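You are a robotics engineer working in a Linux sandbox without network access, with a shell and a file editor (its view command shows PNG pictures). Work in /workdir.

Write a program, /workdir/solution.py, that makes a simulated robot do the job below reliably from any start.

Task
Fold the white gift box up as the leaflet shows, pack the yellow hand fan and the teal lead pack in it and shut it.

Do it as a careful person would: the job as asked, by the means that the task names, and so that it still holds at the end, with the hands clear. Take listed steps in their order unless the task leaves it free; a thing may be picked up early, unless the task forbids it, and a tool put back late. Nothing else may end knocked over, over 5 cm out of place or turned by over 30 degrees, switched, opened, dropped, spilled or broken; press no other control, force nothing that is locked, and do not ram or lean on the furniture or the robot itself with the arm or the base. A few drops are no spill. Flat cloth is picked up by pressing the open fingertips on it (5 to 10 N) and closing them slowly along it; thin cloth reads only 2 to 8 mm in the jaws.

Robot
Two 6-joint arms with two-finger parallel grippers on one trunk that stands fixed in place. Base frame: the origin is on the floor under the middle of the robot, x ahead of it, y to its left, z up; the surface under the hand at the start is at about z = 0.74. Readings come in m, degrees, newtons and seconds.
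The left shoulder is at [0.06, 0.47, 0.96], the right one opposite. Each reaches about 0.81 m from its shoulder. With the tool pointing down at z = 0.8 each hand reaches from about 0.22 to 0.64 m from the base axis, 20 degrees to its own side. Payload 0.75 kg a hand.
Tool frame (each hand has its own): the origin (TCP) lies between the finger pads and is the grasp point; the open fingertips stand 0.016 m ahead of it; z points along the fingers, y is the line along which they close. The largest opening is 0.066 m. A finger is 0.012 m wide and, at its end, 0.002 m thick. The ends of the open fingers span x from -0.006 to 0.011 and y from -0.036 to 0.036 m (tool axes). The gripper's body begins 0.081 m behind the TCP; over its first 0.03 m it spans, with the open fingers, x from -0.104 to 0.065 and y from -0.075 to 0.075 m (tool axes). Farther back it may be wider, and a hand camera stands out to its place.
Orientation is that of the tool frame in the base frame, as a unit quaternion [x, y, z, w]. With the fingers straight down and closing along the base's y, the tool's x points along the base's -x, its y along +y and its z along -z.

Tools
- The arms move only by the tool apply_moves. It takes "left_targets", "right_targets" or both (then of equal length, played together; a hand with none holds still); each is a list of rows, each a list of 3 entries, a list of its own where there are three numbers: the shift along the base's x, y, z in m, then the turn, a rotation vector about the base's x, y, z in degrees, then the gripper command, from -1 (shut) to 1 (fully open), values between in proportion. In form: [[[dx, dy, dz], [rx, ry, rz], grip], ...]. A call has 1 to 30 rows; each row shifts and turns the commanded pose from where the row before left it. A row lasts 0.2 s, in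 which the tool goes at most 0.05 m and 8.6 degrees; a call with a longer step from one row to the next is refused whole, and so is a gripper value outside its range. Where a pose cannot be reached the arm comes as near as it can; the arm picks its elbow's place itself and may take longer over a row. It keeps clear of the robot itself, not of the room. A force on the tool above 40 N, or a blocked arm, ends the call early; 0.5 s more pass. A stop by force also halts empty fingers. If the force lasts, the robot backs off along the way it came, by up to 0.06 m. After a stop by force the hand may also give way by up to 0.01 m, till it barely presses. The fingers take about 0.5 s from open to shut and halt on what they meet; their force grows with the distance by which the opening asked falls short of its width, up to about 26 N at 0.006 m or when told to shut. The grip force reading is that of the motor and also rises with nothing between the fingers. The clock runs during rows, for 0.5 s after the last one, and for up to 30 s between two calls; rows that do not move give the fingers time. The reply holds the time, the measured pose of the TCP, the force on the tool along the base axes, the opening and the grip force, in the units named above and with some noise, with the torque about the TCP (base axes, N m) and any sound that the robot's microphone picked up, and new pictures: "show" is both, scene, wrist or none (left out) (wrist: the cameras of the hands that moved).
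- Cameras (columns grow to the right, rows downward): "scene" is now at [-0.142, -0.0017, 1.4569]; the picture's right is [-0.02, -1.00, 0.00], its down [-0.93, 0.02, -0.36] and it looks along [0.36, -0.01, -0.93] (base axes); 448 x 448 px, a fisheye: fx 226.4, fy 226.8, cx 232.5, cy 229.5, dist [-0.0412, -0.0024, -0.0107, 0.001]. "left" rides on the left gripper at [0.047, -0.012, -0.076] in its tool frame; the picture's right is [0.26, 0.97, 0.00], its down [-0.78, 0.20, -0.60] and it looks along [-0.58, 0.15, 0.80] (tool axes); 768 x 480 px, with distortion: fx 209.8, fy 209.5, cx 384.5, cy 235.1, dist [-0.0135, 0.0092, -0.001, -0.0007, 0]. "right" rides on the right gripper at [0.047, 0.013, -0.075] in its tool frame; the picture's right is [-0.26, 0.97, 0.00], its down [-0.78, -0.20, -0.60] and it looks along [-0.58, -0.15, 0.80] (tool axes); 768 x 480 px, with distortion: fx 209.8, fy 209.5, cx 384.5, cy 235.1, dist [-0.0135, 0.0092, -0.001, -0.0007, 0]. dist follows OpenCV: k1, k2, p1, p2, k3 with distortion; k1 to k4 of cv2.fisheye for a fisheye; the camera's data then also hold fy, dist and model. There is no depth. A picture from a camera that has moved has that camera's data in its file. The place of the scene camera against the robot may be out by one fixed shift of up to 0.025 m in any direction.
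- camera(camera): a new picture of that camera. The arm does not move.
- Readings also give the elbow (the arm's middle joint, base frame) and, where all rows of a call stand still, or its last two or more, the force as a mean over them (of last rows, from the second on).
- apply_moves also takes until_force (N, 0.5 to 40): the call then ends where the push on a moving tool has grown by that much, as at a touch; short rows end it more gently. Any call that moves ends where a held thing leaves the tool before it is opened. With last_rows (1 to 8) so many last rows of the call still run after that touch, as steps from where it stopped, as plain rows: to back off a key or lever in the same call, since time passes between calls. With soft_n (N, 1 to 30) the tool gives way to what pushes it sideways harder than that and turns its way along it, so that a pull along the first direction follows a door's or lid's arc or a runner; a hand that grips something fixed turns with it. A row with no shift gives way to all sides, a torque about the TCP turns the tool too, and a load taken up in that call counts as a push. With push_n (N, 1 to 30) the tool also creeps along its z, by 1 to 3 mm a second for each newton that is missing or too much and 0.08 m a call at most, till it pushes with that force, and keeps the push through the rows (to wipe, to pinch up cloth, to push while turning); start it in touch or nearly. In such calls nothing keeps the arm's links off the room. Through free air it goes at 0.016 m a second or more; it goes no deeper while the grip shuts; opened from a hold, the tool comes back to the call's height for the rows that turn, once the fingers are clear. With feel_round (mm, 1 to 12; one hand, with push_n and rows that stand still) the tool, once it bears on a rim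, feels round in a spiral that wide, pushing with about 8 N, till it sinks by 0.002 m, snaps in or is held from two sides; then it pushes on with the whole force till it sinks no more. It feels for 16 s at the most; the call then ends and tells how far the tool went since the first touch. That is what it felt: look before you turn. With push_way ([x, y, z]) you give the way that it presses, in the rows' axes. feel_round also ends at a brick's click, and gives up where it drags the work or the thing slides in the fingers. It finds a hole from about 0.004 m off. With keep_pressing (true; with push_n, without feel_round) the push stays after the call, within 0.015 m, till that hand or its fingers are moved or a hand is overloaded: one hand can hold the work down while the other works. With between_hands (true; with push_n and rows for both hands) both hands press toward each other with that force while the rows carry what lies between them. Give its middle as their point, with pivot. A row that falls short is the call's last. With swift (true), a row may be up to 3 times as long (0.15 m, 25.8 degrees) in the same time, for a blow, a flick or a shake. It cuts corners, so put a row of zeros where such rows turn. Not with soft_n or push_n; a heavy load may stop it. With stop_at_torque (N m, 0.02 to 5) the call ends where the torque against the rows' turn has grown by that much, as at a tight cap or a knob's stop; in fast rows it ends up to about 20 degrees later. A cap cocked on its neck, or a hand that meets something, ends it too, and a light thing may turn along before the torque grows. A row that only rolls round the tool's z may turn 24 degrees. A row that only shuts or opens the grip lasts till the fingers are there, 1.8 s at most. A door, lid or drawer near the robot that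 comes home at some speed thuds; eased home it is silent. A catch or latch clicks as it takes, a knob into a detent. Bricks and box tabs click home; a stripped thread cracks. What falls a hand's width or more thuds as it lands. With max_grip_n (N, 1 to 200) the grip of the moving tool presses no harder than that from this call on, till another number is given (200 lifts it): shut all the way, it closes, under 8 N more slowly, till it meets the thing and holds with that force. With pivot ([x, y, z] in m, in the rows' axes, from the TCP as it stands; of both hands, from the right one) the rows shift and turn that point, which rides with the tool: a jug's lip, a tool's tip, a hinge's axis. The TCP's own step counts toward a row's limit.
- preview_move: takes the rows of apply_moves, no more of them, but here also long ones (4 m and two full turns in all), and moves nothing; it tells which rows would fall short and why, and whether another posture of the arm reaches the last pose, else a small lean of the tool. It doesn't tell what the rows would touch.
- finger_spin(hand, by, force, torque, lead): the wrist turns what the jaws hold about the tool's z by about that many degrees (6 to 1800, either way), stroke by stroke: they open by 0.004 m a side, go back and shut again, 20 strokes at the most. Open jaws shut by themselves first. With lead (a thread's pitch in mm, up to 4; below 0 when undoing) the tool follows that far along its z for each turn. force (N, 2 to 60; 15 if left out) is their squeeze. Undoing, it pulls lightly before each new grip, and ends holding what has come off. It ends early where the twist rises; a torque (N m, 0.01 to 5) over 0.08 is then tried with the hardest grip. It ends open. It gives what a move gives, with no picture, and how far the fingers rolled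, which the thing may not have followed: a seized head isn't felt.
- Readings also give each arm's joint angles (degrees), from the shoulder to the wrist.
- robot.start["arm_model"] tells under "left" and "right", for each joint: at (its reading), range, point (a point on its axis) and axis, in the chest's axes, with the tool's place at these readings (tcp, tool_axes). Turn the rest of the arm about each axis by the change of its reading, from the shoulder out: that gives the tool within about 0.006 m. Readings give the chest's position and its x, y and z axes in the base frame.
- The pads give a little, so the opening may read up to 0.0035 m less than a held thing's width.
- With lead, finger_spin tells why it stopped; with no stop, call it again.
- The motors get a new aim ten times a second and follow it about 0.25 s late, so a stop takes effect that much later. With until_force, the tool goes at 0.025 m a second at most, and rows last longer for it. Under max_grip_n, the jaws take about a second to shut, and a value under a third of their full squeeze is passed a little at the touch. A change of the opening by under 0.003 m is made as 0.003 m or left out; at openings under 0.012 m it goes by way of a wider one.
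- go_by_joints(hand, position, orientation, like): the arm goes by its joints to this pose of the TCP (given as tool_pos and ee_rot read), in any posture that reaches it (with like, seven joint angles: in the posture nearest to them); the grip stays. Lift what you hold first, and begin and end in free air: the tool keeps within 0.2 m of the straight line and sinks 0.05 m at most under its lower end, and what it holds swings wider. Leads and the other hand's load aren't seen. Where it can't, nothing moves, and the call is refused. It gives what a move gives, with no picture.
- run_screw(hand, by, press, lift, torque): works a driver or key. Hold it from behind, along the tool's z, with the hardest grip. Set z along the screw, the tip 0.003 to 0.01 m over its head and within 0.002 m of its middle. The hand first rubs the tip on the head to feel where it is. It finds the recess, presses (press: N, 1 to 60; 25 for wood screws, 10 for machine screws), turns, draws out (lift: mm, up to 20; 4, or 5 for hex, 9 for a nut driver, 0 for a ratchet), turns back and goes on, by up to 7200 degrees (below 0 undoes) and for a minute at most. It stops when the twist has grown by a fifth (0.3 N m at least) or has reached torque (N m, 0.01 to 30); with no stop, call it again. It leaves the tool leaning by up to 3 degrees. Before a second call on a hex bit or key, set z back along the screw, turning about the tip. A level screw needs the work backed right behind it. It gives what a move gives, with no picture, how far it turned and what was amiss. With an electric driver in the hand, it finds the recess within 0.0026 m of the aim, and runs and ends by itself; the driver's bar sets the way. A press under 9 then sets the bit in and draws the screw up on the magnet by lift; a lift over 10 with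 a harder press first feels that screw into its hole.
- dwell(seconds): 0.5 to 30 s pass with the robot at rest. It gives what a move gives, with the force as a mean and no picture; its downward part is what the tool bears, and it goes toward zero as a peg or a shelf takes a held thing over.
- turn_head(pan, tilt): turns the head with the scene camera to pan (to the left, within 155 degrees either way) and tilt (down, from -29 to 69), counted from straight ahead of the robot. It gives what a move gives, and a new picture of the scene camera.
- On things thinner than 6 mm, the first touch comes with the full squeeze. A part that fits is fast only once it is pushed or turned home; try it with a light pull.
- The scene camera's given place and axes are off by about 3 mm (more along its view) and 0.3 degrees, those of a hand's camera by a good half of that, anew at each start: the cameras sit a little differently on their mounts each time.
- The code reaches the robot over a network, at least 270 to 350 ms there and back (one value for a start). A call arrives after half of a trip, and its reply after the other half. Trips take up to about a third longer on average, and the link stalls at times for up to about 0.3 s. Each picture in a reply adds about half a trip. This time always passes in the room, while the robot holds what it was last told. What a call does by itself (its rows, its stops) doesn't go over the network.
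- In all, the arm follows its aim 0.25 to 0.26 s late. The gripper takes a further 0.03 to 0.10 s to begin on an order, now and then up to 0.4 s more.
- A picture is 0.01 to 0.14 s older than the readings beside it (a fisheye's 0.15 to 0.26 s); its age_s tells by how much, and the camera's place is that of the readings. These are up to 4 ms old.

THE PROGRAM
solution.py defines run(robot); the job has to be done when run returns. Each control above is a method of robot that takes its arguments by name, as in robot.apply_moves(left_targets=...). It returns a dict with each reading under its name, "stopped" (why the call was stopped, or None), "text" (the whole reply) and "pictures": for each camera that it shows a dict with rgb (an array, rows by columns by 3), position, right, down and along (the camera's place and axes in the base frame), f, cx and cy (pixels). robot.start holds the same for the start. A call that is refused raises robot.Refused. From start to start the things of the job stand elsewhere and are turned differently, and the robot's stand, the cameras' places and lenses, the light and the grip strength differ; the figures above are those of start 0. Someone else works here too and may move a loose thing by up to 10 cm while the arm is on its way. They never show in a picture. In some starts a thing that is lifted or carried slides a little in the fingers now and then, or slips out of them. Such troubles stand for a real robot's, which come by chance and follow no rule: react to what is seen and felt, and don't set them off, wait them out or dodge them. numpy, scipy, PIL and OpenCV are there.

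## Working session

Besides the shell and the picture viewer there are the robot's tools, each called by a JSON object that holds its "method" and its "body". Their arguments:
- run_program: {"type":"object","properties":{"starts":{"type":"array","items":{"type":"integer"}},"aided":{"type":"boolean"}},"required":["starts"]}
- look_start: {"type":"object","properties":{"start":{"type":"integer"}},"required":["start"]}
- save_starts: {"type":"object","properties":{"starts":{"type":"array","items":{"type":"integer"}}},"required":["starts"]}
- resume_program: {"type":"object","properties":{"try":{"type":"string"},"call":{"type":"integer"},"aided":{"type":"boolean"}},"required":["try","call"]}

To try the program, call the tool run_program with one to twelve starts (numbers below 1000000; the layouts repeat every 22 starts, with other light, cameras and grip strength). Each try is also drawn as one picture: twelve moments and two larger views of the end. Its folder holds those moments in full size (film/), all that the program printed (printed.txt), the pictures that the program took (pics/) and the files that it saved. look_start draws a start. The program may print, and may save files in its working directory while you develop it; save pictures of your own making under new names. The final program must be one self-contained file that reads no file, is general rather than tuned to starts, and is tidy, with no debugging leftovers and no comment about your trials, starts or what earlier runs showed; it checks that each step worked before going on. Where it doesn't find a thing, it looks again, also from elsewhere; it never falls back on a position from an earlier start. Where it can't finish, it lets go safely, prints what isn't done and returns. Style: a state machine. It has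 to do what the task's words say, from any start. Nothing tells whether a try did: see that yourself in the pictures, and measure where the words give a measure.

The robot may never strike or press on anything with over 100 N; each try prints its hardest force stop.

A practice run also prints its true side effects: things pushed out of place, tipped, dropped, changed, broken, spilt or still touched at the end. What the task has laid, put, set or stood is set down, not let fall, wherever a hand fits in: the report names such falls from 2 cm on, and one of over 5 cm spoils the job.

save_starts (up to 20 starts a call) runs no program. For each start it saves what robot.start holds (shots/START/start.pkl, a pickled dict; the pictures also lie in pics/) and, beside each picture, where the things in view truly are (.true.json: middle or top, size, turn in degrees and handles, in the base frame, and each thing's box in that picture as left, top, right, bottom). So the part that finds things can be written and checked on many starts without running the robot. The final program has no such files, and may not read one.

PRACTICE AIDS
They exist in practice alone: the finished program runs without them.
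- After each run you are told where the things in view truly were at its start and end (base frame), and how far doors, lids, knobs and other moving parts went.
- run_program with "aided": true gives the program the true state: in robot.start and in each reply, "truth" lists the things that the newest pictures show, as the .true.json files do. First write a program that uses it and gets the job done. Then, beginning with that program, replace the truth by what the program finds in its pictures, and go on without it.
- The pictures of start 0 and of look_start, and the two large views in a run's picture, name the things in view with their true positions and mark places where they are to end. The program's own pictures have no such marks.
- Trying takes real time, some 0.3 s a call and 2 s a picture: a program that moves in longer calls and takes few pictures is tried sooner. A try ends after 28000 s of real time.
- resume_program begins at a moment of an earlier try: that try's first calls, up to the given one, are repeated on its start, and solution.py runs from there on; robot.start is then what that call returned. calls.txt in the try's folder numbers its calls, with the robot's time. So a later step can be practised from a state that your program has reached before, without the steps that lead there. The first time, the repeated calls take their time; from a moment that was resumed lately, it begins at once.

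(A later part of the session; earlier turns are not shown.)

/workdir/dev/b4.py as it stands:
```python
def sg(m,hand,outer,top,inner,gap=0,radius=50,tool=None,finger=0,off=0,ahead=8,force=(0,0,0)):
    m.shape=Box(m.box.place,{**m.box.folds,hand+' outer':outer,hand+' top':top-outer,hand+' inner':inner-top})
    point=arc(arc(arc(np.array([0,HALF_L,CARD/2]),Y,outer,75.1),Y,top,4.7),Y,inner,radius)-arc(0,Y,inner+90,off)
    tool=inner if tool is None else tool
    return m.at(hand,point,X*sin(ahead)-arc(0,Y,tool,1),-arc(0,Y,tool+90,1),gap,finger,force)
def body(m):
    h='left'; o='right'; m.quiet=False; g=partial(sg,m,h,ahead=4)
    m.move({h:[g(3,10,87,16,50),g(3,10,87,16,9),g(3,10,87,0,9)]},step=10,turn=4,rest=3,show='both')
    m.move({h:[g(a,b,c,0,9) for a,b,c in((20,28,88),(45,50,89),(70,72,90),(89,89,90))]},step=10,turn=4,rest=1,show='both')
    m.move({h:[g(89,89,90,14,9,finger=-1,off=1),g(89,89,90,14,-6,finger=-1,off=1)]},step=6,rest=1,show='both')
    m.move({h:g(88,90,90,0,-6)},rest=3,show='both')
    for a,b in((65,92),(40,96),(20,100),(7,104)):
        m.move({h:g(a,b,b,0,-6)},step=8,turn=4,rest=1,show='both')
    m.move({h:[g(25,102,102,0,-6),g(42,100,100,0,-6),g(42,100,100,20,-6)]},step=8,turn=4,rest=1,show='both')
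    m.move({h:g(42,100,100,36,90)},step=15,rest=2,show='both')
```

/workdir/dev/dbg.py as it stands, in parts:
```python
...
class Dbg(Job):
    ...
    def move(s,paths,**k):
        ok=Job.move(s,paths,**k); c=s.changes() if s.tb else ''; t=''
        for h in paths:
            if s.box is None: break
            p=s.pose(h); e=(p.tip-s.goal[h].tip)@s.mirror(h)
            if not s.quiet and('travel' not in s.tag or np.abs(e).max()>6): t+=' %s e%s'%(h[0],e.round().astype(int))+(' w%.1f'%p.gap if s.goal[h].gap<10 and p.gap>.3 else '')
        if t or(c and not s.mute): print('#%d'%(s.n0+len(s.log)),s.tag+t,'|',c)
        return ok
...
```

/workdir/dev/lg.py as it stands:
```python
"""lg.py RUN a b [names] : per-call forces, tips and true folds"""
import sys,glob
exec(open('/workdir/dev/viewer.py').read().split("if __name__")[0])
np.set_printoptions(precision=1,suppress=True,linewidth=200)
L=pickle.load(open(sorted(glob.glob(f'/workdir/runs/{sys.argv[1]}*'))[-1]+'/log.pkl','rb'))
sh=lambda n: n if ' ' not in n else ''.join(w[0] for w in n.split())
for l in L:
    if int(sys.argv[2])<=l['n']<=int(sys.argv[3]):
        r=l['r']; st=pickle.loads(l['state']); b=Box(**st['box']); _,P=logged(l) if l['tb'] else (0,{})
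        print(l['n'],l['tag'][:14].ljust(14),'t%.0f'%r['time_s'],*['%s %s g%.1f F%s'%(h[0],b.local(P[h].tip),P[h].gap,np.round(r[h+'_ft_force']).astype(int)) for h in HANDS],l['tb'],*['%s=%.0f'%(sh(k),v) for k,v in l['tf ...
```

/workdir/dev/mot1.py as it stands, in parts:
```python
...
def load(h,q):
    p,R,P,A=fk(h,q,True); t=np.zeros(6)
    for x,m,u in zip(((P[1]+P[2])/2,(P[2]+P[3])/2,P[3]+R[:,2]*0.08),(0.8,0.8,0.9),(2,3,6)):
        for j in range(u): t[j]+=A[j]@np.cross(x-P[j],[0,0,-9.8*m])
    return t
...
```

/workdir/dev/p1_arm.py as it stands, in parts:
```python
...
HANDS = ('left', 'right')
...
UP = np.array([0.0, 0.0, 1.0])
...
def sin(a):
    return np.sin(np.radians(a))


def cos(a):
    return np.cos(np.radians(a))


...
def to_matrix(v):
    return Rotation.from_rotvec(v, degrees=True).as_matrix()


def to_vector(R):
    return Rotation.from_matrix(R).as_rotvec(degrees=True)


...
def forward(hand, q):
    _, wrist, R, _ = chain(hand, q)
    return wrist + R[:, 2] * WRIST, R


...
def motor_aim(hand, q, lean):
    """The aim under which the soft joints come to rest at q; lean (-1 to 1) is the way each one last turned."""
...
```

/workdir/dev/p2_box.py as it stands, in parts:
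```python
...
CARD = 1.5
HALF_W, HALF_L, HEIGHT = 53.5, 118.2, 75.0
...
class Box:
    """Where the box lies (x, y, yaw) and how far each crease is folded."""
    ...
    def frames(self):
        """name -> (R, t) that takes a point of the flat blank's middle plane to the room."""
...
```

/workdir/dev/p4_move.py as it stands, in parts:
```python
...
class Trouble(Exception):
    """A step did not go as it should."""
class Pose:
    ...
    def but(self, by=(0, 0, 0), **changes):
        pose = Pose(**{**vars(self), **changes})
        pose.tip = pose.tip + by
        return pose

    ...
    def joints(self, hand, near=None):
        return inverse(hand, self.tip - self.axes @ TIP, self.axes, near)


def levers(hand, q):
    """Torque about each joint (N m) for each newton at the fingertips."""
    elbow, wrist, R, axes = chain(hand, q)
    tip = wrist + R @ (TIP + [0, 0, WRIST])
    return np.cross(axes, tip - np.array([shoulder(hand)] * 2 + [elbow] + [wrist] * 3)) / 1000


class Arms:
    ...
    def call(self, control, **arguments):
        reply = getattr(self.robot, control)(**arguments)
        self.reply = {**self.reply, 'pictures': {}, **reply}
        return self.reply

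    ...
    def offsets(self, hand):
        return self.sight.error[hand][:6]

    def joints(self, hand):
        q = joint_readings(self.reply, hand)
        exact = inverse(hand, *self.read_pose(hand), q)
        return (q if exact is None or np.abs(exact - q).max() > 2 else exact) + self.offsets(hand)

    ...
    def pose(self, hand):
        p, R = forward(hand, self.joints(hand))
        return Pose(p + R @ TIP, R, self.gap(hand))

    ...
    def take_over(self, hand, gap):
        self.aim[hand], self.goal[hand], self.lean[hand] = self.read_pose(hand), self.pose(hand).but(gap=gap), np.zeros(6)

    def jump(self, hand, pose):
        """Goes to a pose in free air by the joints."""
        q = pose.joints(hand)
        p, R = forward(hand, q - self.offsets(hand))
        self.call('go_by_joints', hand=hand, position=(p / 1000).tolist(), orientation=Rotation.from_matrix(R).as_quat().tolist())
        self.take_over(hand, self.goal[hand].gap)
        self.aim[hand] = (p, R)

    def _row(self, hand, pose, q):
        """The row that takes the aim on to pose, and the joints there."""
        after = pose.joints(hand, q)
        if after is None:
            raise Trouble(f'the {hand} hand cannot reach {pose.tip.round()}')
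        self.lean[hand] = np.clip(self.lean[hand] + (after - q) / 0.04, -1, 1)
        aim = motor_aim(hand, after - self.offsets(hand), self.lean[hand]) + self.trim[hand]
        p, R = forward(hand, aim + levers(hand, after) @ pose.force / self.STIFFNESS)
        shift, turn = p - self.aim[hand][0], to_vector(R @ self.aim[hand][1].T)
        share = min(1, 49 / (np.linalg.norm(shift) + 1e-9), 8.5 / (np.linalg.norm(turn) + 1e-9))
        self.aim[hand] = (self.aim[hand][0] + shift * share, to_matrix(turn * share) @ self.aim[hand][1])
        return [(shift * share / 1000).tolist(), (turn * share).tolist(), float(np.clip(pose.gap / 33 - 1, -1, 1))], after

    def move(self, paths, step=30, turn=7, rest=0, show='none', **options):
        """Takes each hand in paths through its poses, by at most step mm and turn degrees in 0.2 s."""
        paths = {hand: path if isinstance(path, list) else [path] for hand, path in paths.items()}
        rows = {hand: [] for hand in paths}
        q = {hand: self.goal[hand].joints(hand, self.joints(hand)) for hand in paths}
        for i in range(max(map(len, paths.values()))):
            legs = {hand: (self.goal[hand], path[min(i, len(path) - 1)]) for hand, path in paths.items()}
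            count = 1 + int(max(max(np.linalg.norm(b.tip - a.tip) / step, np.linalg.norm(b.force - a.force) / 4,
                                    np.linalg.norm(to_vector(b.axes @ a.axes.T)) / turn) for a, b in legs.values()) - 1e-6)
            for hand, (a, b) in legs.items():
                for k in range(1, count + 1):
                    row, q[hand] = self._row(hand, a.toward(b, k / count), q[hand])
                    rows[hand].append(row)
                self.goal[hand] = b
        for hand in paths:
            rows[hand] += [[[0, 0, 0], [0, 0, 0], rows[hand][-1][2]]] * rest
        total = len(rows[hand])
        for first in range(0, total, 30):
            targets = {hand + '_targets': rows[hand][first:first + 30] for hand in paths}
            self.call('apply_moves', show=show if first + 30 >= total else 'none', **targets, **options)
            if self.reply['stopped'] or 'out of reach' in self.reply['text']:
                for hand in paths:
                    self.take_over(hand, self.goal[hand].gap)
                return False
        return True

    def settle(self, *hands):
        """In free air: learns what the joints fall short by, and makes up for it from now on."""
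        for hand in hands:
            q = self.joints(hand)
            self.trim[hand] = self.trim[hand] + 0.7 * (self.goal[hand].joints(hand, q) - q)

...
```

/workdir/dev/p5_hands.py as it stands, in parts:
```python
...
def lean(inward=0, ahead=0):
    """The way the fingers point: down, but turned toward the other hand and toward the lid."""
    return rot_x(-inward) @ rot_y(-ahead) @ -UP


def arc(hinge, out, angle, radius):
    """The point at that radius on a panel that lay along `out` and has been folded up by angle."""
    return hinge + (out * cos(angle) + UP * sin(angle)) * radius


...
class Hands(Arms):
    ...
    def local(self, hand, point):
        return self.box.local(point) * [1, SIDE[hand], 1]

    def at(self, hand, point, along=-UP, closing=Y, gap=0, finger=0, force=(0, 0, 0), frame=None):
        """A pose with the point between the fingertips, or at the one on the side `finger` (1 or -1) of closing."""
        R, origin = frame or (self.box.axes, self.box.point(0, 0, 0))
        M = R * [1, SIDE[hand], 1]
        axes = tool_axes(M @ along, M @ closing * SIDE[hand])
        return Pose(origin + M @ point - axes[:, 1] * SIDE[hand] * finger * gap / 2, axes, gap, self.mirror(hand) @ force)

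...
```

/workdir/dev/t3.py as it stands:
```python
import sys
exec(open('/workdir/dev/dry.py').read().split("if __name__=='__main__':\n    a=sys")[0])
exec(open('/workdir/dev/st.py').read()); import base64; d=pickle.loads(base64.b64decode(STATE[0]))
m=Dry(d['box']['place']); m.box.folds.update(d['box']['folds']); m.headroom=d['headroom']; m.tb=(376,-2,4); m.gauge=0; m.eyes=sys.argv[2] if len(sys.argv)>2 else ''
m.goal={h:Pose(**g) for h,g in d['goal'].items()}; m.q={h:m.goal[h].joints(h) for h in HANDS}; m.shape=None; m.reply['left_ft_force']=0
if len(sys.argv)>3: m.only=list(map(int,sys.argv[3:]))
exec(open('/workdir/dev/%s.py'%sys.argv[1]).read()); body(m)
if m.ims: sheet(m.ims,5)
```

```bash
cd /workdir; python3 - <<'E'
s=open('dev/b4.py').read()
s=s[:s.index('def body')]+'''def ear(m,hand,wall,slant,e,gap=0,out=0):
    s=1 if wall=='back' else -1
    m.shape=Box(m.box.place,{**m.box.folds,wall:slant,f'{hand} {wall} ear':e})
    point=np.array([s*(HALF_W+52),144,0])+s*X*out
    p=m.at(hand,point,-UP,X,0,frame=m.shape.frames()[f'{hand} {wall} ear'])
    return m.at(hand,m.local(hand,p.tip),-UP,Y*sin(e)+s*X*cos(e),gap)
def body(m):
    h='left'; o='right'; m.quiet=False; g=partial(sg,m,h,ahead=15)
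    m.move({h:[g(30,81,95,40,105,60,0,20),g(30,81,95,66,60,45,-1,25),g(30,81,95,66,12,45,-1,12)]},step=15,rest=1,show='both')
    for a,b,c,tool,gap,r in((55,110,125,45,66,10),(88,146,160,46,60,11),(90,160,185,52,50,18),(90,165,210,66,42,27),(90,170,235,80,32,36),(90,175,255,88,20,44),(90,180,266,90,12,48)):
        m.move({h:g(a,b,c,gap,r,tool,-1,1)},step=6,turn=4,rest=1,show='both')
    m.move({h:g(90,180,270,7,48,90,-1,.75)},rest=3,show='both')
    q=m.pose(o).but(gap=0); m.move({o:[q,q.but(15*UP),m.at(o,[0,60,110],lean(10),-X)]})
    for wall,e in(('front',69),('back',81)):
        m.move({o:[ear(m,o,wall,77,e,36,45),ear(m,o,wall,77,e,36),ear(m,o,wall,77,e)]},step=15,rest=3,show='both')
        for slant in(83,88,93): m.move({o:ear(m,o,wall,slant,e)},step=5,rest=2,show='both')
        if wall=='front': m.move({o:[ear(m,o,wall,92,e,24),ear(m,o,wall,92,e,24,45)]},step=15,rest=1,show='both')
    m.move({h:g(90,180,270,0,48,90,-1,.75)},rest=3,show='both')
    m.move({h:g(90,180,270,30,48,90,0,-2)},rest=3,show='both')
'''
open('dev/b4.py','w').write(s)
E
./mr b4 046_start2 118; timeout 100 python3 dev/t3.py b4
```

```text
 325.1
  5  {left singular: 13}
```

{"method": "resume_program", "body": {"try": "046_start2", "call": 118, "aided": true}}

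```text
start 2: the program ran to its end; ended at 381 s after 21 calls; force stops 1, the hardest at 40 N; side effects: gift box left inner is still touched; picture: runs/047_start2/film.png
truly, at the start (base frame, m): white gift box middle [0.312, 0.018, 0.741], turned -86.0 degrees; yellow hand fan middle [0.448, 0.446, 0.774], turned -15.0 degrees; white gift box inside top [0.316, 0.018, 0.742], turned -86.0 degrees; teal lead pack middle [0.44, -0.285, 0.751], turned -155.0 degrees; white gift box left back ear middle [0.393, 0.163, 0.741], turned to 0.0 degrees (shut 90.0, open 0.0); white gift box left lid wing middle [0.484, 0.167, 0.741], turned to 0.0 degrees (shut 90.0, open 0.0); white gift box left inner wall middle [0.298, 0.253, 0.741], turned to 0.0 degrees (shut 90.0, open 0.0); white gift box right outer wall middle [0.322, -0.138, 0.741], turned to -0.0 degrees (shut 90.0, open 0.0); white gift box right back ear middle [0.41, -0.116, 0.741], turned to 0.0 degrees (shut 90.0, open 0.0); white gift box left wall top middle [0.3, 0.214, 0.741], turned to 0.0 degrees (shut 90.0, open 0.0); white gift box back wall middle [0.403, 0.024, 0.741], turned to -0.0 degrees (shut 90.0, open 0.0); white gift box right wall top middle [0.324, -0.177, 0.741], turned to 0.0 degrees (shut 90.0, open 0.0); white gift box left outer wall middle [0.303, 0.174, 0.741], turned to -0.0 degrees (shut 90.0, open 0.0); white gift box right front ear middle [0.232, -0.127, 0.741], turned to -0.0 degrees (shut 90.0, open 0.0); white gift box front wall middle [0.222, 0.013, 0.741], turned to -0.0 degrees (shut 90.0, open 0.0); white gift box right inner wall middle [0.327, -0.216, 0.741], turned to 0.0 degrees (shut 90.0, open 0.0)
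truly, at the end (base frame, m): white gift box middle [0.393, -0.01, 0.741], turned -89.0 degrees; yellow hand fan middle [0.448, 0.446, 0.774], turned -15.0 degrees; white gift box inside top [0.397, -0.009, 0.742], turned -89.0 degrees; teal lead pack middle [0.445, -0.299, 0.751], turned -166.0 degrees; white gift box left wall top middle [0.39, 0.107, 0.818], turned to 42.5 degrees (shut 90.0, open 0.0); white gift box left outer wall middle [0.39, 0.109, 0.779], turned to 89.9 degrees (shut 90.0, open 0.0); white gift box left inner wall middle [0.391, 0.097, 0.784], turned to 123.4 degrees (shut 90.0, open 0.0); white gift box left front ear middle [0.358, 0.106, 0.779], turned to 89.5 degrees (shut 90.0, open 0.0); white gift box left back ear middle [0.425, 0.107, 0.78], turned to 89.5 degrees (shut 90.0, open 0.0); white gift box right back ear middle [0.43, -0.128, 0.779], turned to 81.1 degrees (shut 90.0, open 0.0); white gift box right lid wing middle [0.512, -0.122, 0.84], turned to 80.5 degrees (shut 90.0, open 0.0); white gift box right front ear middle [0.361, -0.135, 0.778], turned to 68.2 degrees (shut 90.0, open 0.0); white gift box right outer wall middle [0.396, -0.166, 0.741], turned to -0.0 degrees (shut 90.0, open 0.0); white gift box back wall middle [0.451, -0.008, 0.778], turned to 82.7 degrees (shut 90.0, open 0.0); white gift box left lid wing middle [0.507, 0.104, 0.84], turned to 88.8 degrees (shut 90.0, open 0.0); white gift box lid middle [0.508, -0.007, 0.812], turned to -86.2 degrees (shut 90.0, open 0.0)
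truly, parts that move: white gift box left back ear turns from 90 (shut) to 0 (open) degrees: 0 at the start, 0 to 107.9 on the way, 89.5 at the end; white gift box left lid wing turns from 90 (shut) to 0 (open) degrees: 0 at the start, 0 to 89.3 on the way, 88.8 at the end; white gift box left inner wall turns from 90 (shut) to 0 (open) degrees: 0 at the start, -0.3 to 130.3 on the way, 123.4 at the end; white gift box right outer wall turns from 90 (shut) to 0 (open) degrees: -0 at the start, -0 to 0.5 on the way, -0 at the end; white gift box right back ear turns from 90 (shut) to 0 (open) degrees: 0 at the start, 0 to 81.7 on the way, 81.1 at the end; white gift box left wall top turns from 90 (shut) to 0 (open) degrees: 0 at the start, -12.2 to 97.3 on the way, 42.5 at the end; white gift box back wall turns from 90 (shut) to 0 (open) degrees: -0 at the start, -0 to 85.4 on the way, 82.7 at the end; white gift box right wall top turns from 90 (shut) to 0 (open) degrees: 0 at the start, -0.2 to 0 on the way, -0.2 at the end
#119  l e[-2  2 -2] | box=(389,-2,2.0,0)
#120  l e[-2  2 -4] | front=75 lfe=75 li=29 lo=49 lt=63
#121  l e[-1  2 -3] | lbe=84 lfe=83 li=34 lo=71 lt=68
#122  l e[0 0 1] | lbe=108 lfe=112 li=42 lo=80 lt=60
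#123  l e[ 1 -6 10] | back=82 front=83 lfe=146 li=50 lo=90 lt=52
#124  l e[  1 -12  24] | back=85 front=87 lfe=161 li=71 lo=93 lt=33
  !! 125 stopped in row 3 (left hand): the force on the tool passed its limit at 40 N (the readings are from after the stop); the commanded pose is now the measured one []
#125  l e[0 0 0] | lfe=145 li=66 lo=91 lt=40
#126  l e[  5 -19  46] | back=83 box=(391,-8,2.0,0) lfe=138 li=115 lo=93 lt=-9
#127  l e[  5 -20  46] w22.0 | lfe=136
#128  r e[14 -9 26] | lfe=133 li=118 lt=-11
#129  r e[ 14 -11  26] | box=(391,-8,1.0,0) lfe=129 li=120
#130  r e[11 -8 23] | lfe=126
#131  r e[11 -7 23] | lfe=124 li=122
#132  r e[11 -8 23] | box=(392,-8,1.0,0) lfe=121
#133  r e[12 -9 24] | lfe=118
#134  r e[11 -8 23] | lbe=104 lfe=111 li=126
#135  r e[14 -9 26] | lbe=101 lfe=107 li=128 lt=-8
#136  r e[14 -9 27] | lbe=98 lfe=102 li=130 lo=91 lt=-6
#137  r e[13 -9 27] | box=(393,-8,1.0,0) lbe=90 lfe=90 li=125 lt=51 rw=80
#138  l e[ 7 -7 31] w5.0 | box=(393,-10,1.0,0) lid=-86 lt=54
#139  l e[ 3 -5 17] | li=123 lt=42
real 116 (393, -10, 1.0, 0) back=83 front=86 lbe=90 lfe=90 li=123 lo=90 lt=42 lw=89 lid=-86 rbe=81 rfe=68 rw=80
```

```bash
cd /workdir; python3 dev/lg.py 047 119 128 lo lt li lfe lbe; python3 dev/ov.py 047 120:lraw 121:lraw 122:lraw 123:lraw
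```

```text
119                t330 l [ -2.2 220.1  30.2] g66.0 F[-5  2  4] r [ -2.7 -44.8   1.4] g0.0 F[ 3 -2 18] (389, -2, 2.0, 0) lbe=81 li=14 lt=51 lo=29 lfe=69
120                t333 l [ -1.6 180.6  47.5] g66.0 F[-2  2 -5] r [ -2.7 -44.8   1.4] g0.0 F[ 2 -1 18] (389, -2, 2.0, 0) lbe=81 li=29 lt=63 lo=49 lfe=75
121                t336 l [ -0.8 130.6  59.5] g60.0 F[-6  6  3] r [ -2.7 -44.8   1.4] g0.0 F[ 2 -2 18] (389, -2, 2.0, 0) lbe=84 li=34 lt=68 lo=71 lfe=83
122                t338 l [ -0.3 115.2  63.1] g50.0 F[-6  5  6] r [ -2.7 -44.8   1.4] g0.0 F[ 1 -1 18] (389, -2, 2.0, 0) lbe=108 li=42 lt=60 lo=80 lfe=112
123                t340 l [  0.9 102.1  66. ] g42.5 F[-8  5 12] r [ -2.4 -44.5   1.5] g0.0 F[ 2  0 17] (389, -2, 2.0, 0) lbe=108 li=50 lt=52 lo=90 lfe=146
124                t342 l [ 1.4 96.5 68.6] g34.0 F[-14  14  25] r [ -2.7 -44.8   0.5] g0.0 F[ 3  0 16] (389, -2, 2.0, 0) lbe=108 li=71 lt=33 lo=93 lfe=161
125                t344 l [ 2.  94.6 67.6] g42.0 F[ 4 -4  3] r [ -2.5 -45.    1.4] g0.0 F[-2 -4  3] (389, -2, 2.0, 0) lbe=108 li=66 lt=40 lo=91 lfe=145
126                t347 l [ 4.9 95.8 74.3] g22.0 F[-14  12  30] r [ -2.1 -45.    1.8] g0.0 F[-1  0  1] (391, -8, 2.0, 0) lbe=108 li=115 lt=-9 lo=93 lfe=138
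127                t349 l [ 5.1 95.9 74.4] g22.0 F[-6 -2 21] r [ -2.8 -44.4   1.8] g0.0 F[-1  0  0] (391, -8, 2.0, 0) lbe=108 li=116 lt=-10 lo=93 lfe=136
128                t352 l [ 5.8 96.4 74.4] g21.5 F[-5 -1 19] r [ 14.1 -51.1 135.4] g0.0 F[-1  0 -5] (391, -8, 2.0, 0) lbe=108 li=118 lt=-11 lo=93 lfe=133
```

View /workdir/v.png

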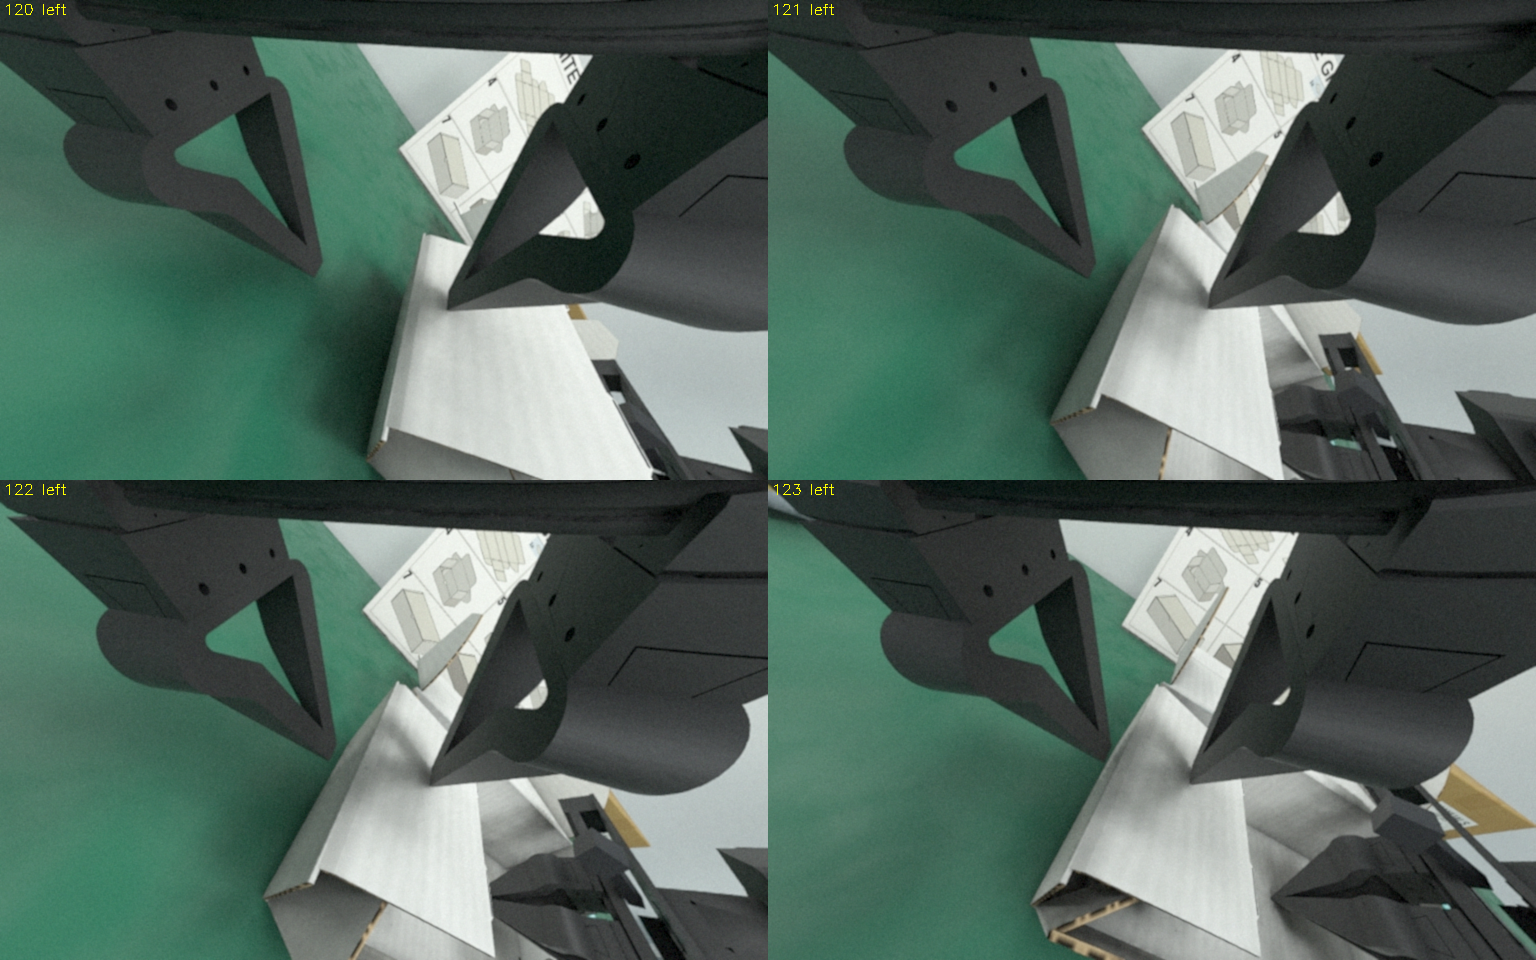

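```bash
cd /workdir; python3 - <<'E'
s=open('dev/b4.py').read()
a=s.index('def body'); b=s.index("    q=m.pose(o)")
s=s[:a]+'''def fork(m,h,outer,tool=35,gap=66,radius=64,off=1,ahead=0,push=0):
    point=arc(np.array([0,HALF_L,CARD/2]),Y,outer,radius)-arc(0,Y,outer+90,off)
    m.shape=Box(m.box.place,{**m.box.folds,h+' outer':outer,h+' top':51,h+' inner':14})
    return m.at(h,point,X*sin(ahead)-arc(0,Y,tool,1),-arc(0,Y,tool+90,1),gap,1,-push*Y)
def roll(m,h,inner,tool,r,ahead,push=1,top=70,slack=0):
    tip=arc(arc(np.array([0,HALF_L,75.85]),Y,90+top,4.7),Y,inner,r)+arc(0,Y,inner-90,.75)
    gap=min(66,(119+slack-tip[1])/sin(tool))
    m.shape=Box(m.box.place,{**m.box.folds,h+' outer':90,h+' top':top,h+' inner':inner-90-top})
    return m.at(h,tip,X*sin(ahead)-arc(0,Y,tool,1),-arc(0,Y,tool+90,1),gap,-1,-push*Y)
def body(m):
    h='left'; o='right'; m.quiet=False; g=partial(sg,m,h,ahead=15); F=partial(fork,m,h); R=partial(roll,m,h)
    m.move({h:[sg(m,h,30,81,95,40,105,60,0,20,0),F(25,35,66,130),F(25,35,66,112)]},step=15,rest=1,show='both')
    m.move({h:[F(29,35,66,80),F(45,35,66,68)]},step=8,rest=1,show='both')
    m.move({h:[F(65),F(80),F(90,40,push=1)]},step=8,rest=1,show='both')
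    for inner,tool,r,ahead in((165,42,24,0),(185,50,27,4),(210,64,32,9),(235,80,38,15),(255,88,44,15),(264,90,48,15)):
        m.move({h:R(inner,tool,r,ahead)},step=6,turn=4,rest=1,show='both')
    m.move({h:R(270,90,48,15,0,90,1)},rest=3,show='both')
'''+s[b:]
open('dev/b4.py','w').write(s)
E
./mr b4 046_start2 118; timeout 100 python3 dev/t3.py b4
```

```text
 325.1
```

{"method": "resume_program", "body": {"try": "046_start2", "call": 118, "aided": true}}

```text
start 2: the program ran to its end; ended at 382 s after 22 calls; force stops 0; side effects: gift box right back ear is still touched; gift box left inner is still touched; picture: runs/048_start2/film.png
truly, at the start (base frame, m): white gift box middle [0.312, 0.018, 0.741], turned -86.0 degrees; yellow hand fan middle [0.448, 0.446, 0.774], turned -15.0 degrees; white gift box inside top [0.316, 0.018, 0.742], turned -86.0 degrees; teal lead pack middle [0.44, -0.285, 0.751], turned -155.0 degrees; white gift box left back ear middle [0.393, 0.163, 0.741], turned to 0.0 degrees (shut 90.0, open 0.0); white gift box left lid wing middle [0.484, 0.167, 0.741], turned to 0.0 degrees (shut 90.0, open 0.0); white gift box left inner wall middle [0.298, 0.253, 0.741], turned to 0.0 degrees (shut 90.0, open 0.0); white gift box right outer wall middle [0.322, -0.138, 0.741], turned to -0.0 degrees (shut 90.0, open 0.0); white gift box right back ear middle [0.41, -0.116, 0.741], turned to 0.0 degrees (shut 90.0, open 0.0); white gift box left wall top middle [0.3, 0.214, 0.741], turned to 0.0 degrees (shut 90.0, open 0.0); white gift box back wall middle [0.403, 0.024, 0.741], turned to -0.0 degrees (shut 90.0, open 0.0); white gift box right wall top middle [0.324, -0.177, 0.741], turned to 0.0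 degrees (shut 90.0, open 0.0); white gift box left outer wall middle [0.303, 0.174, 0.741], turned to -0.0 degrees (shut 90.0, open 0.0); white gift box right front ear middle [0.232, -0.127, 0.741], turned to -0.0 degrees (shut 90.0, open 0.0); white gift box front wall middle [0.222, 0.013, 0.741], turned to -0.0 degrees (shut 90.0, open 0.0); white gift box right inner wall middle [0.327, -0.216, 0.741], turned to 0.0 degrees (shut 90.0, open 0.0)
truly, at the end (base frame, m): white gift box middle [0.387, 0.005, 0.741], turned -93.0 degrees; yellow hand fan middle [0.448, 0.446, 0.774], turned -15.0 degrees; white gift box inside top [0.391, 0.005, 0.742], turned -93.0 degrees; teal lead pack middle [0.445, -0.299, 0.751], turned -166.0 degrees; white gift box left inner wall middle [0.391, 0.103, 0.786], turned to 96.6 degrees (shut 90.0, open 0.0); white gift box left outer wall middle [0.392, 0.124, 0.779], turned to 89.1 degrees (shut 90.0, open 0.0); white gift box left wall top middle [0.392, 0.122, 0.817], turned to 57.4 degrees (shut 90.0, open 0.0); white gift box left front ear middle [0.355, 0.122, 0.78], turned to 89.3 degrees (shut 90.0, open 0.0); white gift box left back ear middle [0.428, 0.119, 0.78], turned to 89.3 degrees (shut 90.0, open 0.0); white gift box right back ear middle [0.418, -0.118, 0.78], turned to 77.0 degrees (shut 90.0, open 0.0); white gift box right lid wing middle [0.504, -0.115, 0.836], turned to 81.0 degrees (shut 90.0, open 0.0); white gift box right front ear middle [0.343, -0.118, 0.78], turned to 68.6 degrees (shut 90.0, open 0.0); white gift box right outer wall middle [0.38, -0.151, 0.741], turned to 0.0 degrees (shut 90.0, open 0.0); white gift box right wall top middle [0.378, -0.191, 0.741], turned to 0.1 degrees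 (shut 90.0, open 0.0); white gift box front wall middle [0.327, 0.007, 0.778], turned to 79.9 degrees (shut 90.0, open 0.0); white gift box back wall middle [0.447, 0.002, 0.778], turned to 80.0 degrees (shut 90.0, open 0.0)
truly, parts that move: white gift box left back ear turns from 90 (shut) to 0 (open) degrees: 0 at the start, 0 to 96 on the way, 89.3 at the end; white gift box left lid wing turns from 90 (shut) to 0 (open) degrees: 0 at the start, 0 to 89.1 on the way, 89.1 at the end; white gift box left inner wall turns from 90 (shut) to 0 (open) degrees: 0 at the start, 0 to 120.2 on the way, 96.6 at the end; white gift box right outer wall turns from 90 (shut) to 0 (open) degrees: -0 at the start, -0 to 0.3 on the way, 0 at the end; white gift box right back ear turns from 90 (shut) to 0 (open) degrees: 0 at the start, 0 to 81.7 on the way, 77 at the end; white gift box left wall top turns from 90 (shut) to 0 (open) degrees: 0 at the start, 0 to 62.6 on the way, 57.4 at the end; white gift box back wall turns from 90 (shut) to 0 (open) degrees: -0 at the start, -0 to 80.2 on the way, 80 at the end; white gift box right wall top turns from 90 (shut) to 0 (open) degrees: 0 at the start, -0.3 to 0.1 on the way, 0.1 at the end
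#119  l e[-2  2 -3] | box=(389,-2,2.0,0)
#120  l e[-1  2 -4] | front=75 lfe=71 li=32 lo=42 lt=61
#121  l e[-2  0 -3] | lbe=89 lfe=90 li=25 lo=89 lt=51
#122  l e[-2 -2 -1] | lbe=95 lfe=95 lo=91
#123  l e[-2  0 -2] | lbe=90 lfe=90 li=39 lo=89 lt=63
#124  l e[-1 -1  0] | lbe=96 lfe=96 li=63 lo=91 lt=61
#125  l e[-3 -2 -1] | li=98 lt=51
  !! 126 stopped in row 3 (left hand): the held thing left the tool; the commanded pose is now the measured one []
#126  l e[0 0 0] | lfe=92 li=113 lt=47
#127  l e[ 1 -5 10] | box=(391,-3,1.0,0) lfe=89 li=118 lt=50
  !! 128 stopped in row 2 (left hand): the held thing left the tool; the commanded pose is now the measured one []
#128  l e[0 0 0] w11.5 | box=(393,-5,1.0,0)
#129  r e[14 -8 26] | box=(393,-4,1.0,0) li=120 lt=54
#130  r e[14 -8 25] | front=77 lbe=90
#131  r e[12 -6 24] | 
#132  r e[11 -6 24] | 
#133  r e[11 -6 24] | back=79 lt=56
  !! 134 stopped in row 2 (left hand): the held thing left the tool; the commanded pose is now the measured one []
#134  r e[0 0 0] | 
#135  r e[5 1 7] w1.0 | box=(394,-4,1.0,0) front=79 li=118
#136  r e[ 8  2 11] w0.8 | box=(393,-4,1.0,0) lt=58
#137  r e[10  3 12] w0.8 | box=(391,-4,0.0,0) rbe=80
#138  r e[12  3 14] w0.8 | box=(390,-4,-1.0,0)
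#139  l e[ 4  0 10] w5.3 | box=(389,-3,-1.0,0) lt=61
#140  l e[ 4 -3  8] | box=(387,5,-2.0,0) li=97 lo=89 lt=57 rbe=77
real 134 (387, 5, -2.0, 0) back=80 front=80 lbe=89 lfe=89 li=97 lo=89 lt=57 lw=89 lid=-87 rbe=77 rfe=69 rw=81
```

```bash
cd /workdir; python3 - <<'E'
import pickle,glob
L=pickle.load(open(glob.glob('/workdir/runs/048*')[0]+'/log.pkl','rb'))
for l in L:
    if l['n'] in(125,126): print(l['r']['text'][:1500]); print(l['r'].keys())
L=pickle.load(open(glob.glob('/workdir/runs/037*')[0]+'/log.pkl','rb'))
print(L[0]['r']['text'][:900])
E
python3 dev/lg.py 048 123 140 lo lt li front back
```

```text
time_s: 344.6
left_tool_pos: [0.3857, 0.108, 0.7986]
left_ee_rot: [-0.032, 0.989, -0.076, 0.121]
left_ft_force: [-5.1, 6.8, 4.7]
left_moment: [-0.09, -0.05, -0.05]
left_width: 0.0262
left_grip_force: 2.5
left_joint angles: [50.3, 31.2, 0.0, 99.5, -9.7, 34.2, 61.2]
left_elbow: [0.1922, 0.311, 1.1859]
right_tool_pos: [0.3912, -0.05, 0.7607]
right_ee_rot: [0.705, 0.701, 0.067, -0.076]
right_ft_force: [1.7, -1.7, 17.3]
right_moment: [-0.03, -0.05, 0.04]
right_width: 0.0
right_grip_force: 25.6
right_joint angles: [48.7, 46.0, 0.0, 78.3, 11.0, 47.8, 132.2]
right_elbow: [0.2299, -0.277, 1.1251]
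left joints allow a turn about the tool's z of: [230.0, -110.0]
chest position: [0.0, 0.0001, 0.96]
chest axes: [[1.0, 0.0, 0.0003], [0.0, 1.0, -0.0001], [-0.0003, 0.0001, 1.0]]
head pan, tilt: [0.1, 61.9]
dict_keys(['stopped', 'text', 'time_s', 'left_tool_pos', 'left_ee_rot', 'left_ft_force', 'left_mean force', 'left_moment', 'left_width', 'left_grip_force', 'left_joint angles', 'left_elbow', 'right_tool_pos', 'right_ee_rot', 'right_ft_force', 'right_mean force', 'right_moment', 'right_width', 'right_grip_force', 'right_joint angles', 'right_elbow', "left joints allow a turn about the tool's z of", 'chest position', 'chest axes', 'head pan, tilt', 'truth', 'pictures', 'arm_model'])
time_s: 347.0
left_tool_pos: [0.3868, 0.11, 0.7959]
left_ee_rot: [-0.025, 0.992, -0.009, 0.123]
left_ft_force: [-2.1, 1.1, 4.4]
left_moment: [-0.17, 0.05, -0.04]
left_width: 0.0187
left_grip_force: 8.0
left_joint angles: [52.1, 34.1, 0.0, 94.2, -15.5, 43.6, 65.5]
left_elbow: [0.1931, 0.2981, 1.175]
right_tool_pos: [0.3913, -0.0503, 0.761]
right_ee_rot: [0.706, 0.701, 0.068, -0.075]
right_ft_force: [-2.4, -2.2, 3.5]
right_moment: [0.11, -0.07, 0.0]
right_width: 0.0
right_grip_force: 25.1
right_joint angles: [48.7, 46.0, 0.0, 78.3, 11.0, 47.8, 132.2]
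right_elbow: [0.2299, -0.2771, 1.126]
left joints allow a turn about the tool's z of: [240.0, -110.0]
chest position: [0.0, -0.0, 0.96]
chest axes: [[1.0, 0.0, 0.0003], [0.0, 1.0, -0.0001], [-0.0003, 0.0001, 1.0]]
head pan, tilt: [0.1, 61.9]
stopped in row 3 (left hand): the held thing left the tool; the commanded pose is now the measured one
dict_keys(['stopped', 'text', 'time_s', 'left_tool_pos', 'left_ee_rot', 'left_ft_force', 'left_mean force', 'left_moment', 'left_width', 'left_grip_force', 'left_joint angles', 'left_elbow', 'right_tool_pos', 'right_ee_rot', 'right_ft_force', 'right_mean force', 'right_moment', 'right_width', 'right_grip_force', 'right_joint angles', 'right_elbow', "left joints allow a turn about the tool's z of", 'chest position', 'chest axes', 'head pan, tilt', 'truth', 'pictures', 'arm_model', 'stopped in row 3 (left hand)'])
time_s: 1.5
left_tool_pos: [0.3331, 0.3282, 0.9672]
left_ee_rot: [0.378, 0.926, 0.003, -0.016]
left_ft_force: [7.3, -4.2, 0.2]
left_moment: [0.03, 0.24, 0.01]
left_width: 0.066
left_grip_force: 0.1
left_joint angles: [27.5, -5.5, 0.0, 114.5, -0.1, 72.9, -16.9]
left_elbow: [0.0869, 0.4562, 1.2639]
right_tool_pos: [0.3475, -0.0646, 1.0173]
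right_ee_rot: [-0.001, 1.0, -0.006, -0.006]
right_ft_force: [0.2, -0.8, 0.1]
right_moment: [0.0, -0.05, -0.02]
right_width: 0.066
right_grip_force: 0.1
right_joint angles: [54.6, 30.0, 0.0, 54.8, 0.2, 96.2, 54.4]
right_elbow: [0.1771, -0.3059, 1.19]
chest position: [0.0002, -0.0, 0.96]
chest axes: [[1.0, 0.0, 0.0], [0.0, 1.0, 0.0], [0.0, 0.0, 1.0]]
head pan, tilt: [21.5, 40.9]
123                t339 l [ -2.4 103.2  59.8] g42.5 F[0 2 0] r [ -2.7 -44.8   1.4] g0.0 F[ 1 -1 18] (389, -2, 2.0, 0) li=39 lt=63 back=76 lo=89 front=75
124                t342 l [ -1.5 101.4  53.5] g36.2 F[-4  7  5] r [ -2.7 -44.8   1.4] g0.0 F[ 2 -1 18] (389, -2, 2.0, 0) li=63 lt=61 back=76 lo=91 front=76
125                t345 l [ -3.1 102.4  43.4] g26.2 F[-5  7  5] r [ -2.7 -44.8   1.4] g0.0 F[ 2 -2 17] (389, -2, 2.0, 0) li=98 lt=51 back=76 lo=91 front=76
126                t347 l [ -2.3 107.3  39.2] g18.7 F[-2  1  4] r [ -2.7 -44.8   1.4] g0.0 F[-2 -2  4] (389, -2, 2.0, 0) li=113 lt=47 back=76 lo=90 front=76
127                t349 l [  1.  108.6  39.6] g13.5 F[-9 12  7] r [ -2.1 -45.    1.8] g0.0 F[-1 -2  1] (391, -3, 1.0, 0) li=118 lt=50 back=76 lo=90 front=76
128                t351 l [  3.3 108.4  39.4] g11.5 F[0 0 1] r [ -2.1 -45.    1.8] g0.0 F[-2 -2  0] (393, -5, 1.0, 0) li=119 lt=51 back=77 lo=90 front=76
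129                t354 l [  3.1 110.   39.3] g9.2 F[ 1 -1  0] r [ 13.4 -51.2 136. ] g0.0 F[-2 -2 -4] (393, -4, 1.0, 0) li=120 lt=54 back=77 lo=90 front=76
130                t359 l [  3.5 109.7  39.4] g9.0 F[0 1 1] r [ -25.7 -117.8   82.7] g0.0 F[-5 -6  0] (393, -4, 1.0, 0) li=120 lt=54 back=78 lo=90 front=77
131                t361 l [  3.5 109.7  39.4] g8.8 F[-1  1  2] r [ -21.8 -119.6   79.4] g0.0 F[-8 -6  0] (393, -4, 1.0, 0) li=120 lt=55 back=78 lo=90 front=77
132                t363 l [  3.5 109.7  39.4] g8.5 F[ 0 -1  0] r [ -18.3 -119.5   77.7] g0.0 F[-8 -7 -1] (393, -4, 1.0, 0) li=120 lt=55 back=78 lo=90 front=78
133                t365 l [  3.1 110.3  39. ] g8.5 F[0 0 1] r [ -13.5 -119.5   75.2] g0.0 F[-7 -6  1] (393, -4, 1.0, 0) li=120 lt=56 back=79 lo=90 front=78
134                t367 l [  3.5 109.7  39.4] g8.8 F[0 0 0] r [ -13.2 -119.8   82.9] g24.0 F[2 0 0] (393, -4, 1.0, 0) li=119 lt=56 back=79 lo=90 front=78
135                t371 l [  3.2 110.7  39. ] g8.5 F[0 2 3] r [  43.6 -122.1   64.8] g1.0 F[ 1 -2  8] (394, -4, 1.0, 0) li=118 lt=57 back=79 lo=90 front=79
136                t373 l [  3.2 110.7  39. ] g8.3 F[-1  2  1] r [  40.7 -121.8   66.7] g0.8 F[11  7 -2] (393, -4, 1.0, 0) li=118 lt=58 back=80 lo=90 front=79
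137                t375 l [  4.1 111.4  39. ] g8.0 F[0 2 2] r [  37.7 -123.2   65. ] g0.8 F[10  4 -2] (391, -4, 0.0, 0) li=118 lt=58 back=80 lo=90 front=79
138                t377 l [  4.1 111.4  39. ] g8.0 F[0 1 1] r [  34.6 -123.6   65.1] g0.8 F[11  3  0] (390, -4, -1.0, 0) li=118 lt=59 back=80 lo=90 front=79
139                t380 l [  3.6 112.5  37.3] g5.3 F[-7  8  8] r [  34.2 -123.2   65.5] g1.0 F[ 9  3 -2] (389, -3, -1.0, 0) li=119 lt=61 back=80 lo=90 front=79
140                t382 l [  3.4 112.3  35.5] g30.2 F[ 5 -7 -3] r [  28.  -117.1   65. ] g0.8 F[ 7  5 -1] (387, 5, -2.0, 0) li=97 lt=57 back=80 lo=89 front=80
```

```bash
cd /workdir
python3 - <<'E'
s=open('dev/p4_move.py').read()
old=s[s.index("    def jump(self, hand, pose):"):s.index("    def move(self, paths")]
new='''    def jump(self, hand, pose):
        """Goes to a pose by the joints, which also puts the robot's aim and ours in step again."""
        now = self.joints(hand)
        q = pose.joints(hand, now)
        self.aim[hand] = p, R = self._aim(hand, pose, q)
        self.call('go_by_joints', hand=hand, position=(p / 1000).tolist(), orientation=Rotation.from_matrix(R).as_quat().tolist(),
                  like=np.insert(q - self.offsets(hand), 2, 0).tolist())
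        self.goal[hand] = pose

    def _aim(self, hand, pose, q):
        aim = motor_aim(hand, q - self.offsets(hand), self.lean[hand]) + self.trim[hand]
        return forward(hand, aim + levers(hand, q) @ pose.force / self.STIFFNESS)

    def _row(self, hand, pose, q):
        """The row that takes the aim on to pose, and the joints there."""
        after = pose.joints(hand, q)
        if after is None:
            raise Trouble(f'the {hand} hand cannot reach {pose.tip.round()}')
        self.lean[hand] = np.clip(self.lean[hand] + (after - q) / 0.04, -1, 1)
        p, R = self._aim(hand, pose, after)
        shift, turn = p - self.aim[hand][0], to_vector(R @ self.aim[hand][1].T)
        share = min(1, 49 / (np.linalg.norm(shift) + 1e-9), 8.5 / (np.linalg.norm(turn) + 1e-9))
        self.aim[hand] = (self.aim[hand][0] + shift * share, to_matrix(turn * share) @ self.aim[hand][1])
        return [(shift * share / 1000).tolist(), (turn * share).tolist(), float(np.clip(pose.gap / 33 - 1, -1, 1))], after

'''
s=s.replace(old,new)
s=s.replace('''                for hand in paths:
                    self.take_over(hand, self.goal[hand].gap)
                return False
''','''                self.recover(paths)
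                return False
''')
s=s.replace('''    def settle(self''','''    def recover(self, moved):
        """After a stop, which makes both arms go slack: those that moved stay put, the other takes up its goal again."""
        why = self.reply['stopped']
        goals = {hand: self.pose(hand).but(gap=self.goal[hand].gap) if hand in moved else self.goal[hand] for hand in HANDS}
        for hand in sorted(HANDS, key=lambda hand: hand in moved):
            self.jump(hand, goals[hand])
        self.reply['stopped'] = why

    def settle(self''')
open('dev/p4_move.py','w').write(s)
s=open('dev/b4.py').read()
a=s.index('def ear'); b=s.index('def fork'); c=s.index('def body')
s=s[:a]+'''def ear(m,hand,wall,slant,e,gap=0,out=0):
    s=1 if wall=='back' else -1
    m.shape=Box(m.box.place,{**m.box.folds,wall:slant,f'{hand} {wall} ear':e})
    point=np.array([s*(HALF_W+47),146,0])+s*X*out
    return m.at(hand,point,-s*X*cos(6)-Y*sin(6)*s,-UP,gap,frame=m.shape.frames()[f'{hand} {wall} ear'])
'''+s[b:c]+'''def body(m):
    h='left'; o='right'; m.quiet=False; g=partial(sg,m,h,ahead=15); F=partial(fork,m,h); R=partial(roll,m,h)
    m.move({h:F(89,40)},rest=1)
    q=m.pose(o).but(gap=0); m.move({o:[q,q.but(15*UP),m.at(o,[0,60,110],lean(10),-X)]})
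    for wall,e in(('front',69),('back',81)):
        m.move({o:[ear(m,o,wall,77,e,36,55),ear(m,o,wall,77,e,36),ear(m,o,wall,77,e)]},step=15,rest=3,show='both')
        m.move({o:[ear(m,o,wall,slant,e) for slant in(83,88,93)]},step=5,rest=2,show='both')
        if wall=='front': m.move({o:[ear(m,o,wall,92,e,24),ear(m,o,wall,92,e,24,55)]},step=15,rest=1,show='both')
    for inner,tool,r,ahead in((165,42,24,0),(185,50,27,4),(210,64,32,9),(235,80,38,15),(255,88,44,15),(264,90,48,15)):
        m.move({h:R(inner,tool,r,ahead,.5)},step=6,turn=4,rest=1,show='both') or m.move({h:R(inner,tool,r,ahead,.5)},step=6,turn=4,rest=1,show='both')
    m.move({h:R(270,90,48,15,0,90,1)},rest=3,show='both')
    m.move({h:g(90,180,270,0,48,90,-1,.75)},rest=3,show='both')
    m.move({h:g(90,180,270,30,48,90,0,-2)},rest=3,show='both')
'''
open('dev/b4.py','w').write(s)
E
./mr b4 048_start2 121; timeout 100 python3 dev/t3.py b4
```

```text
 335.1
```

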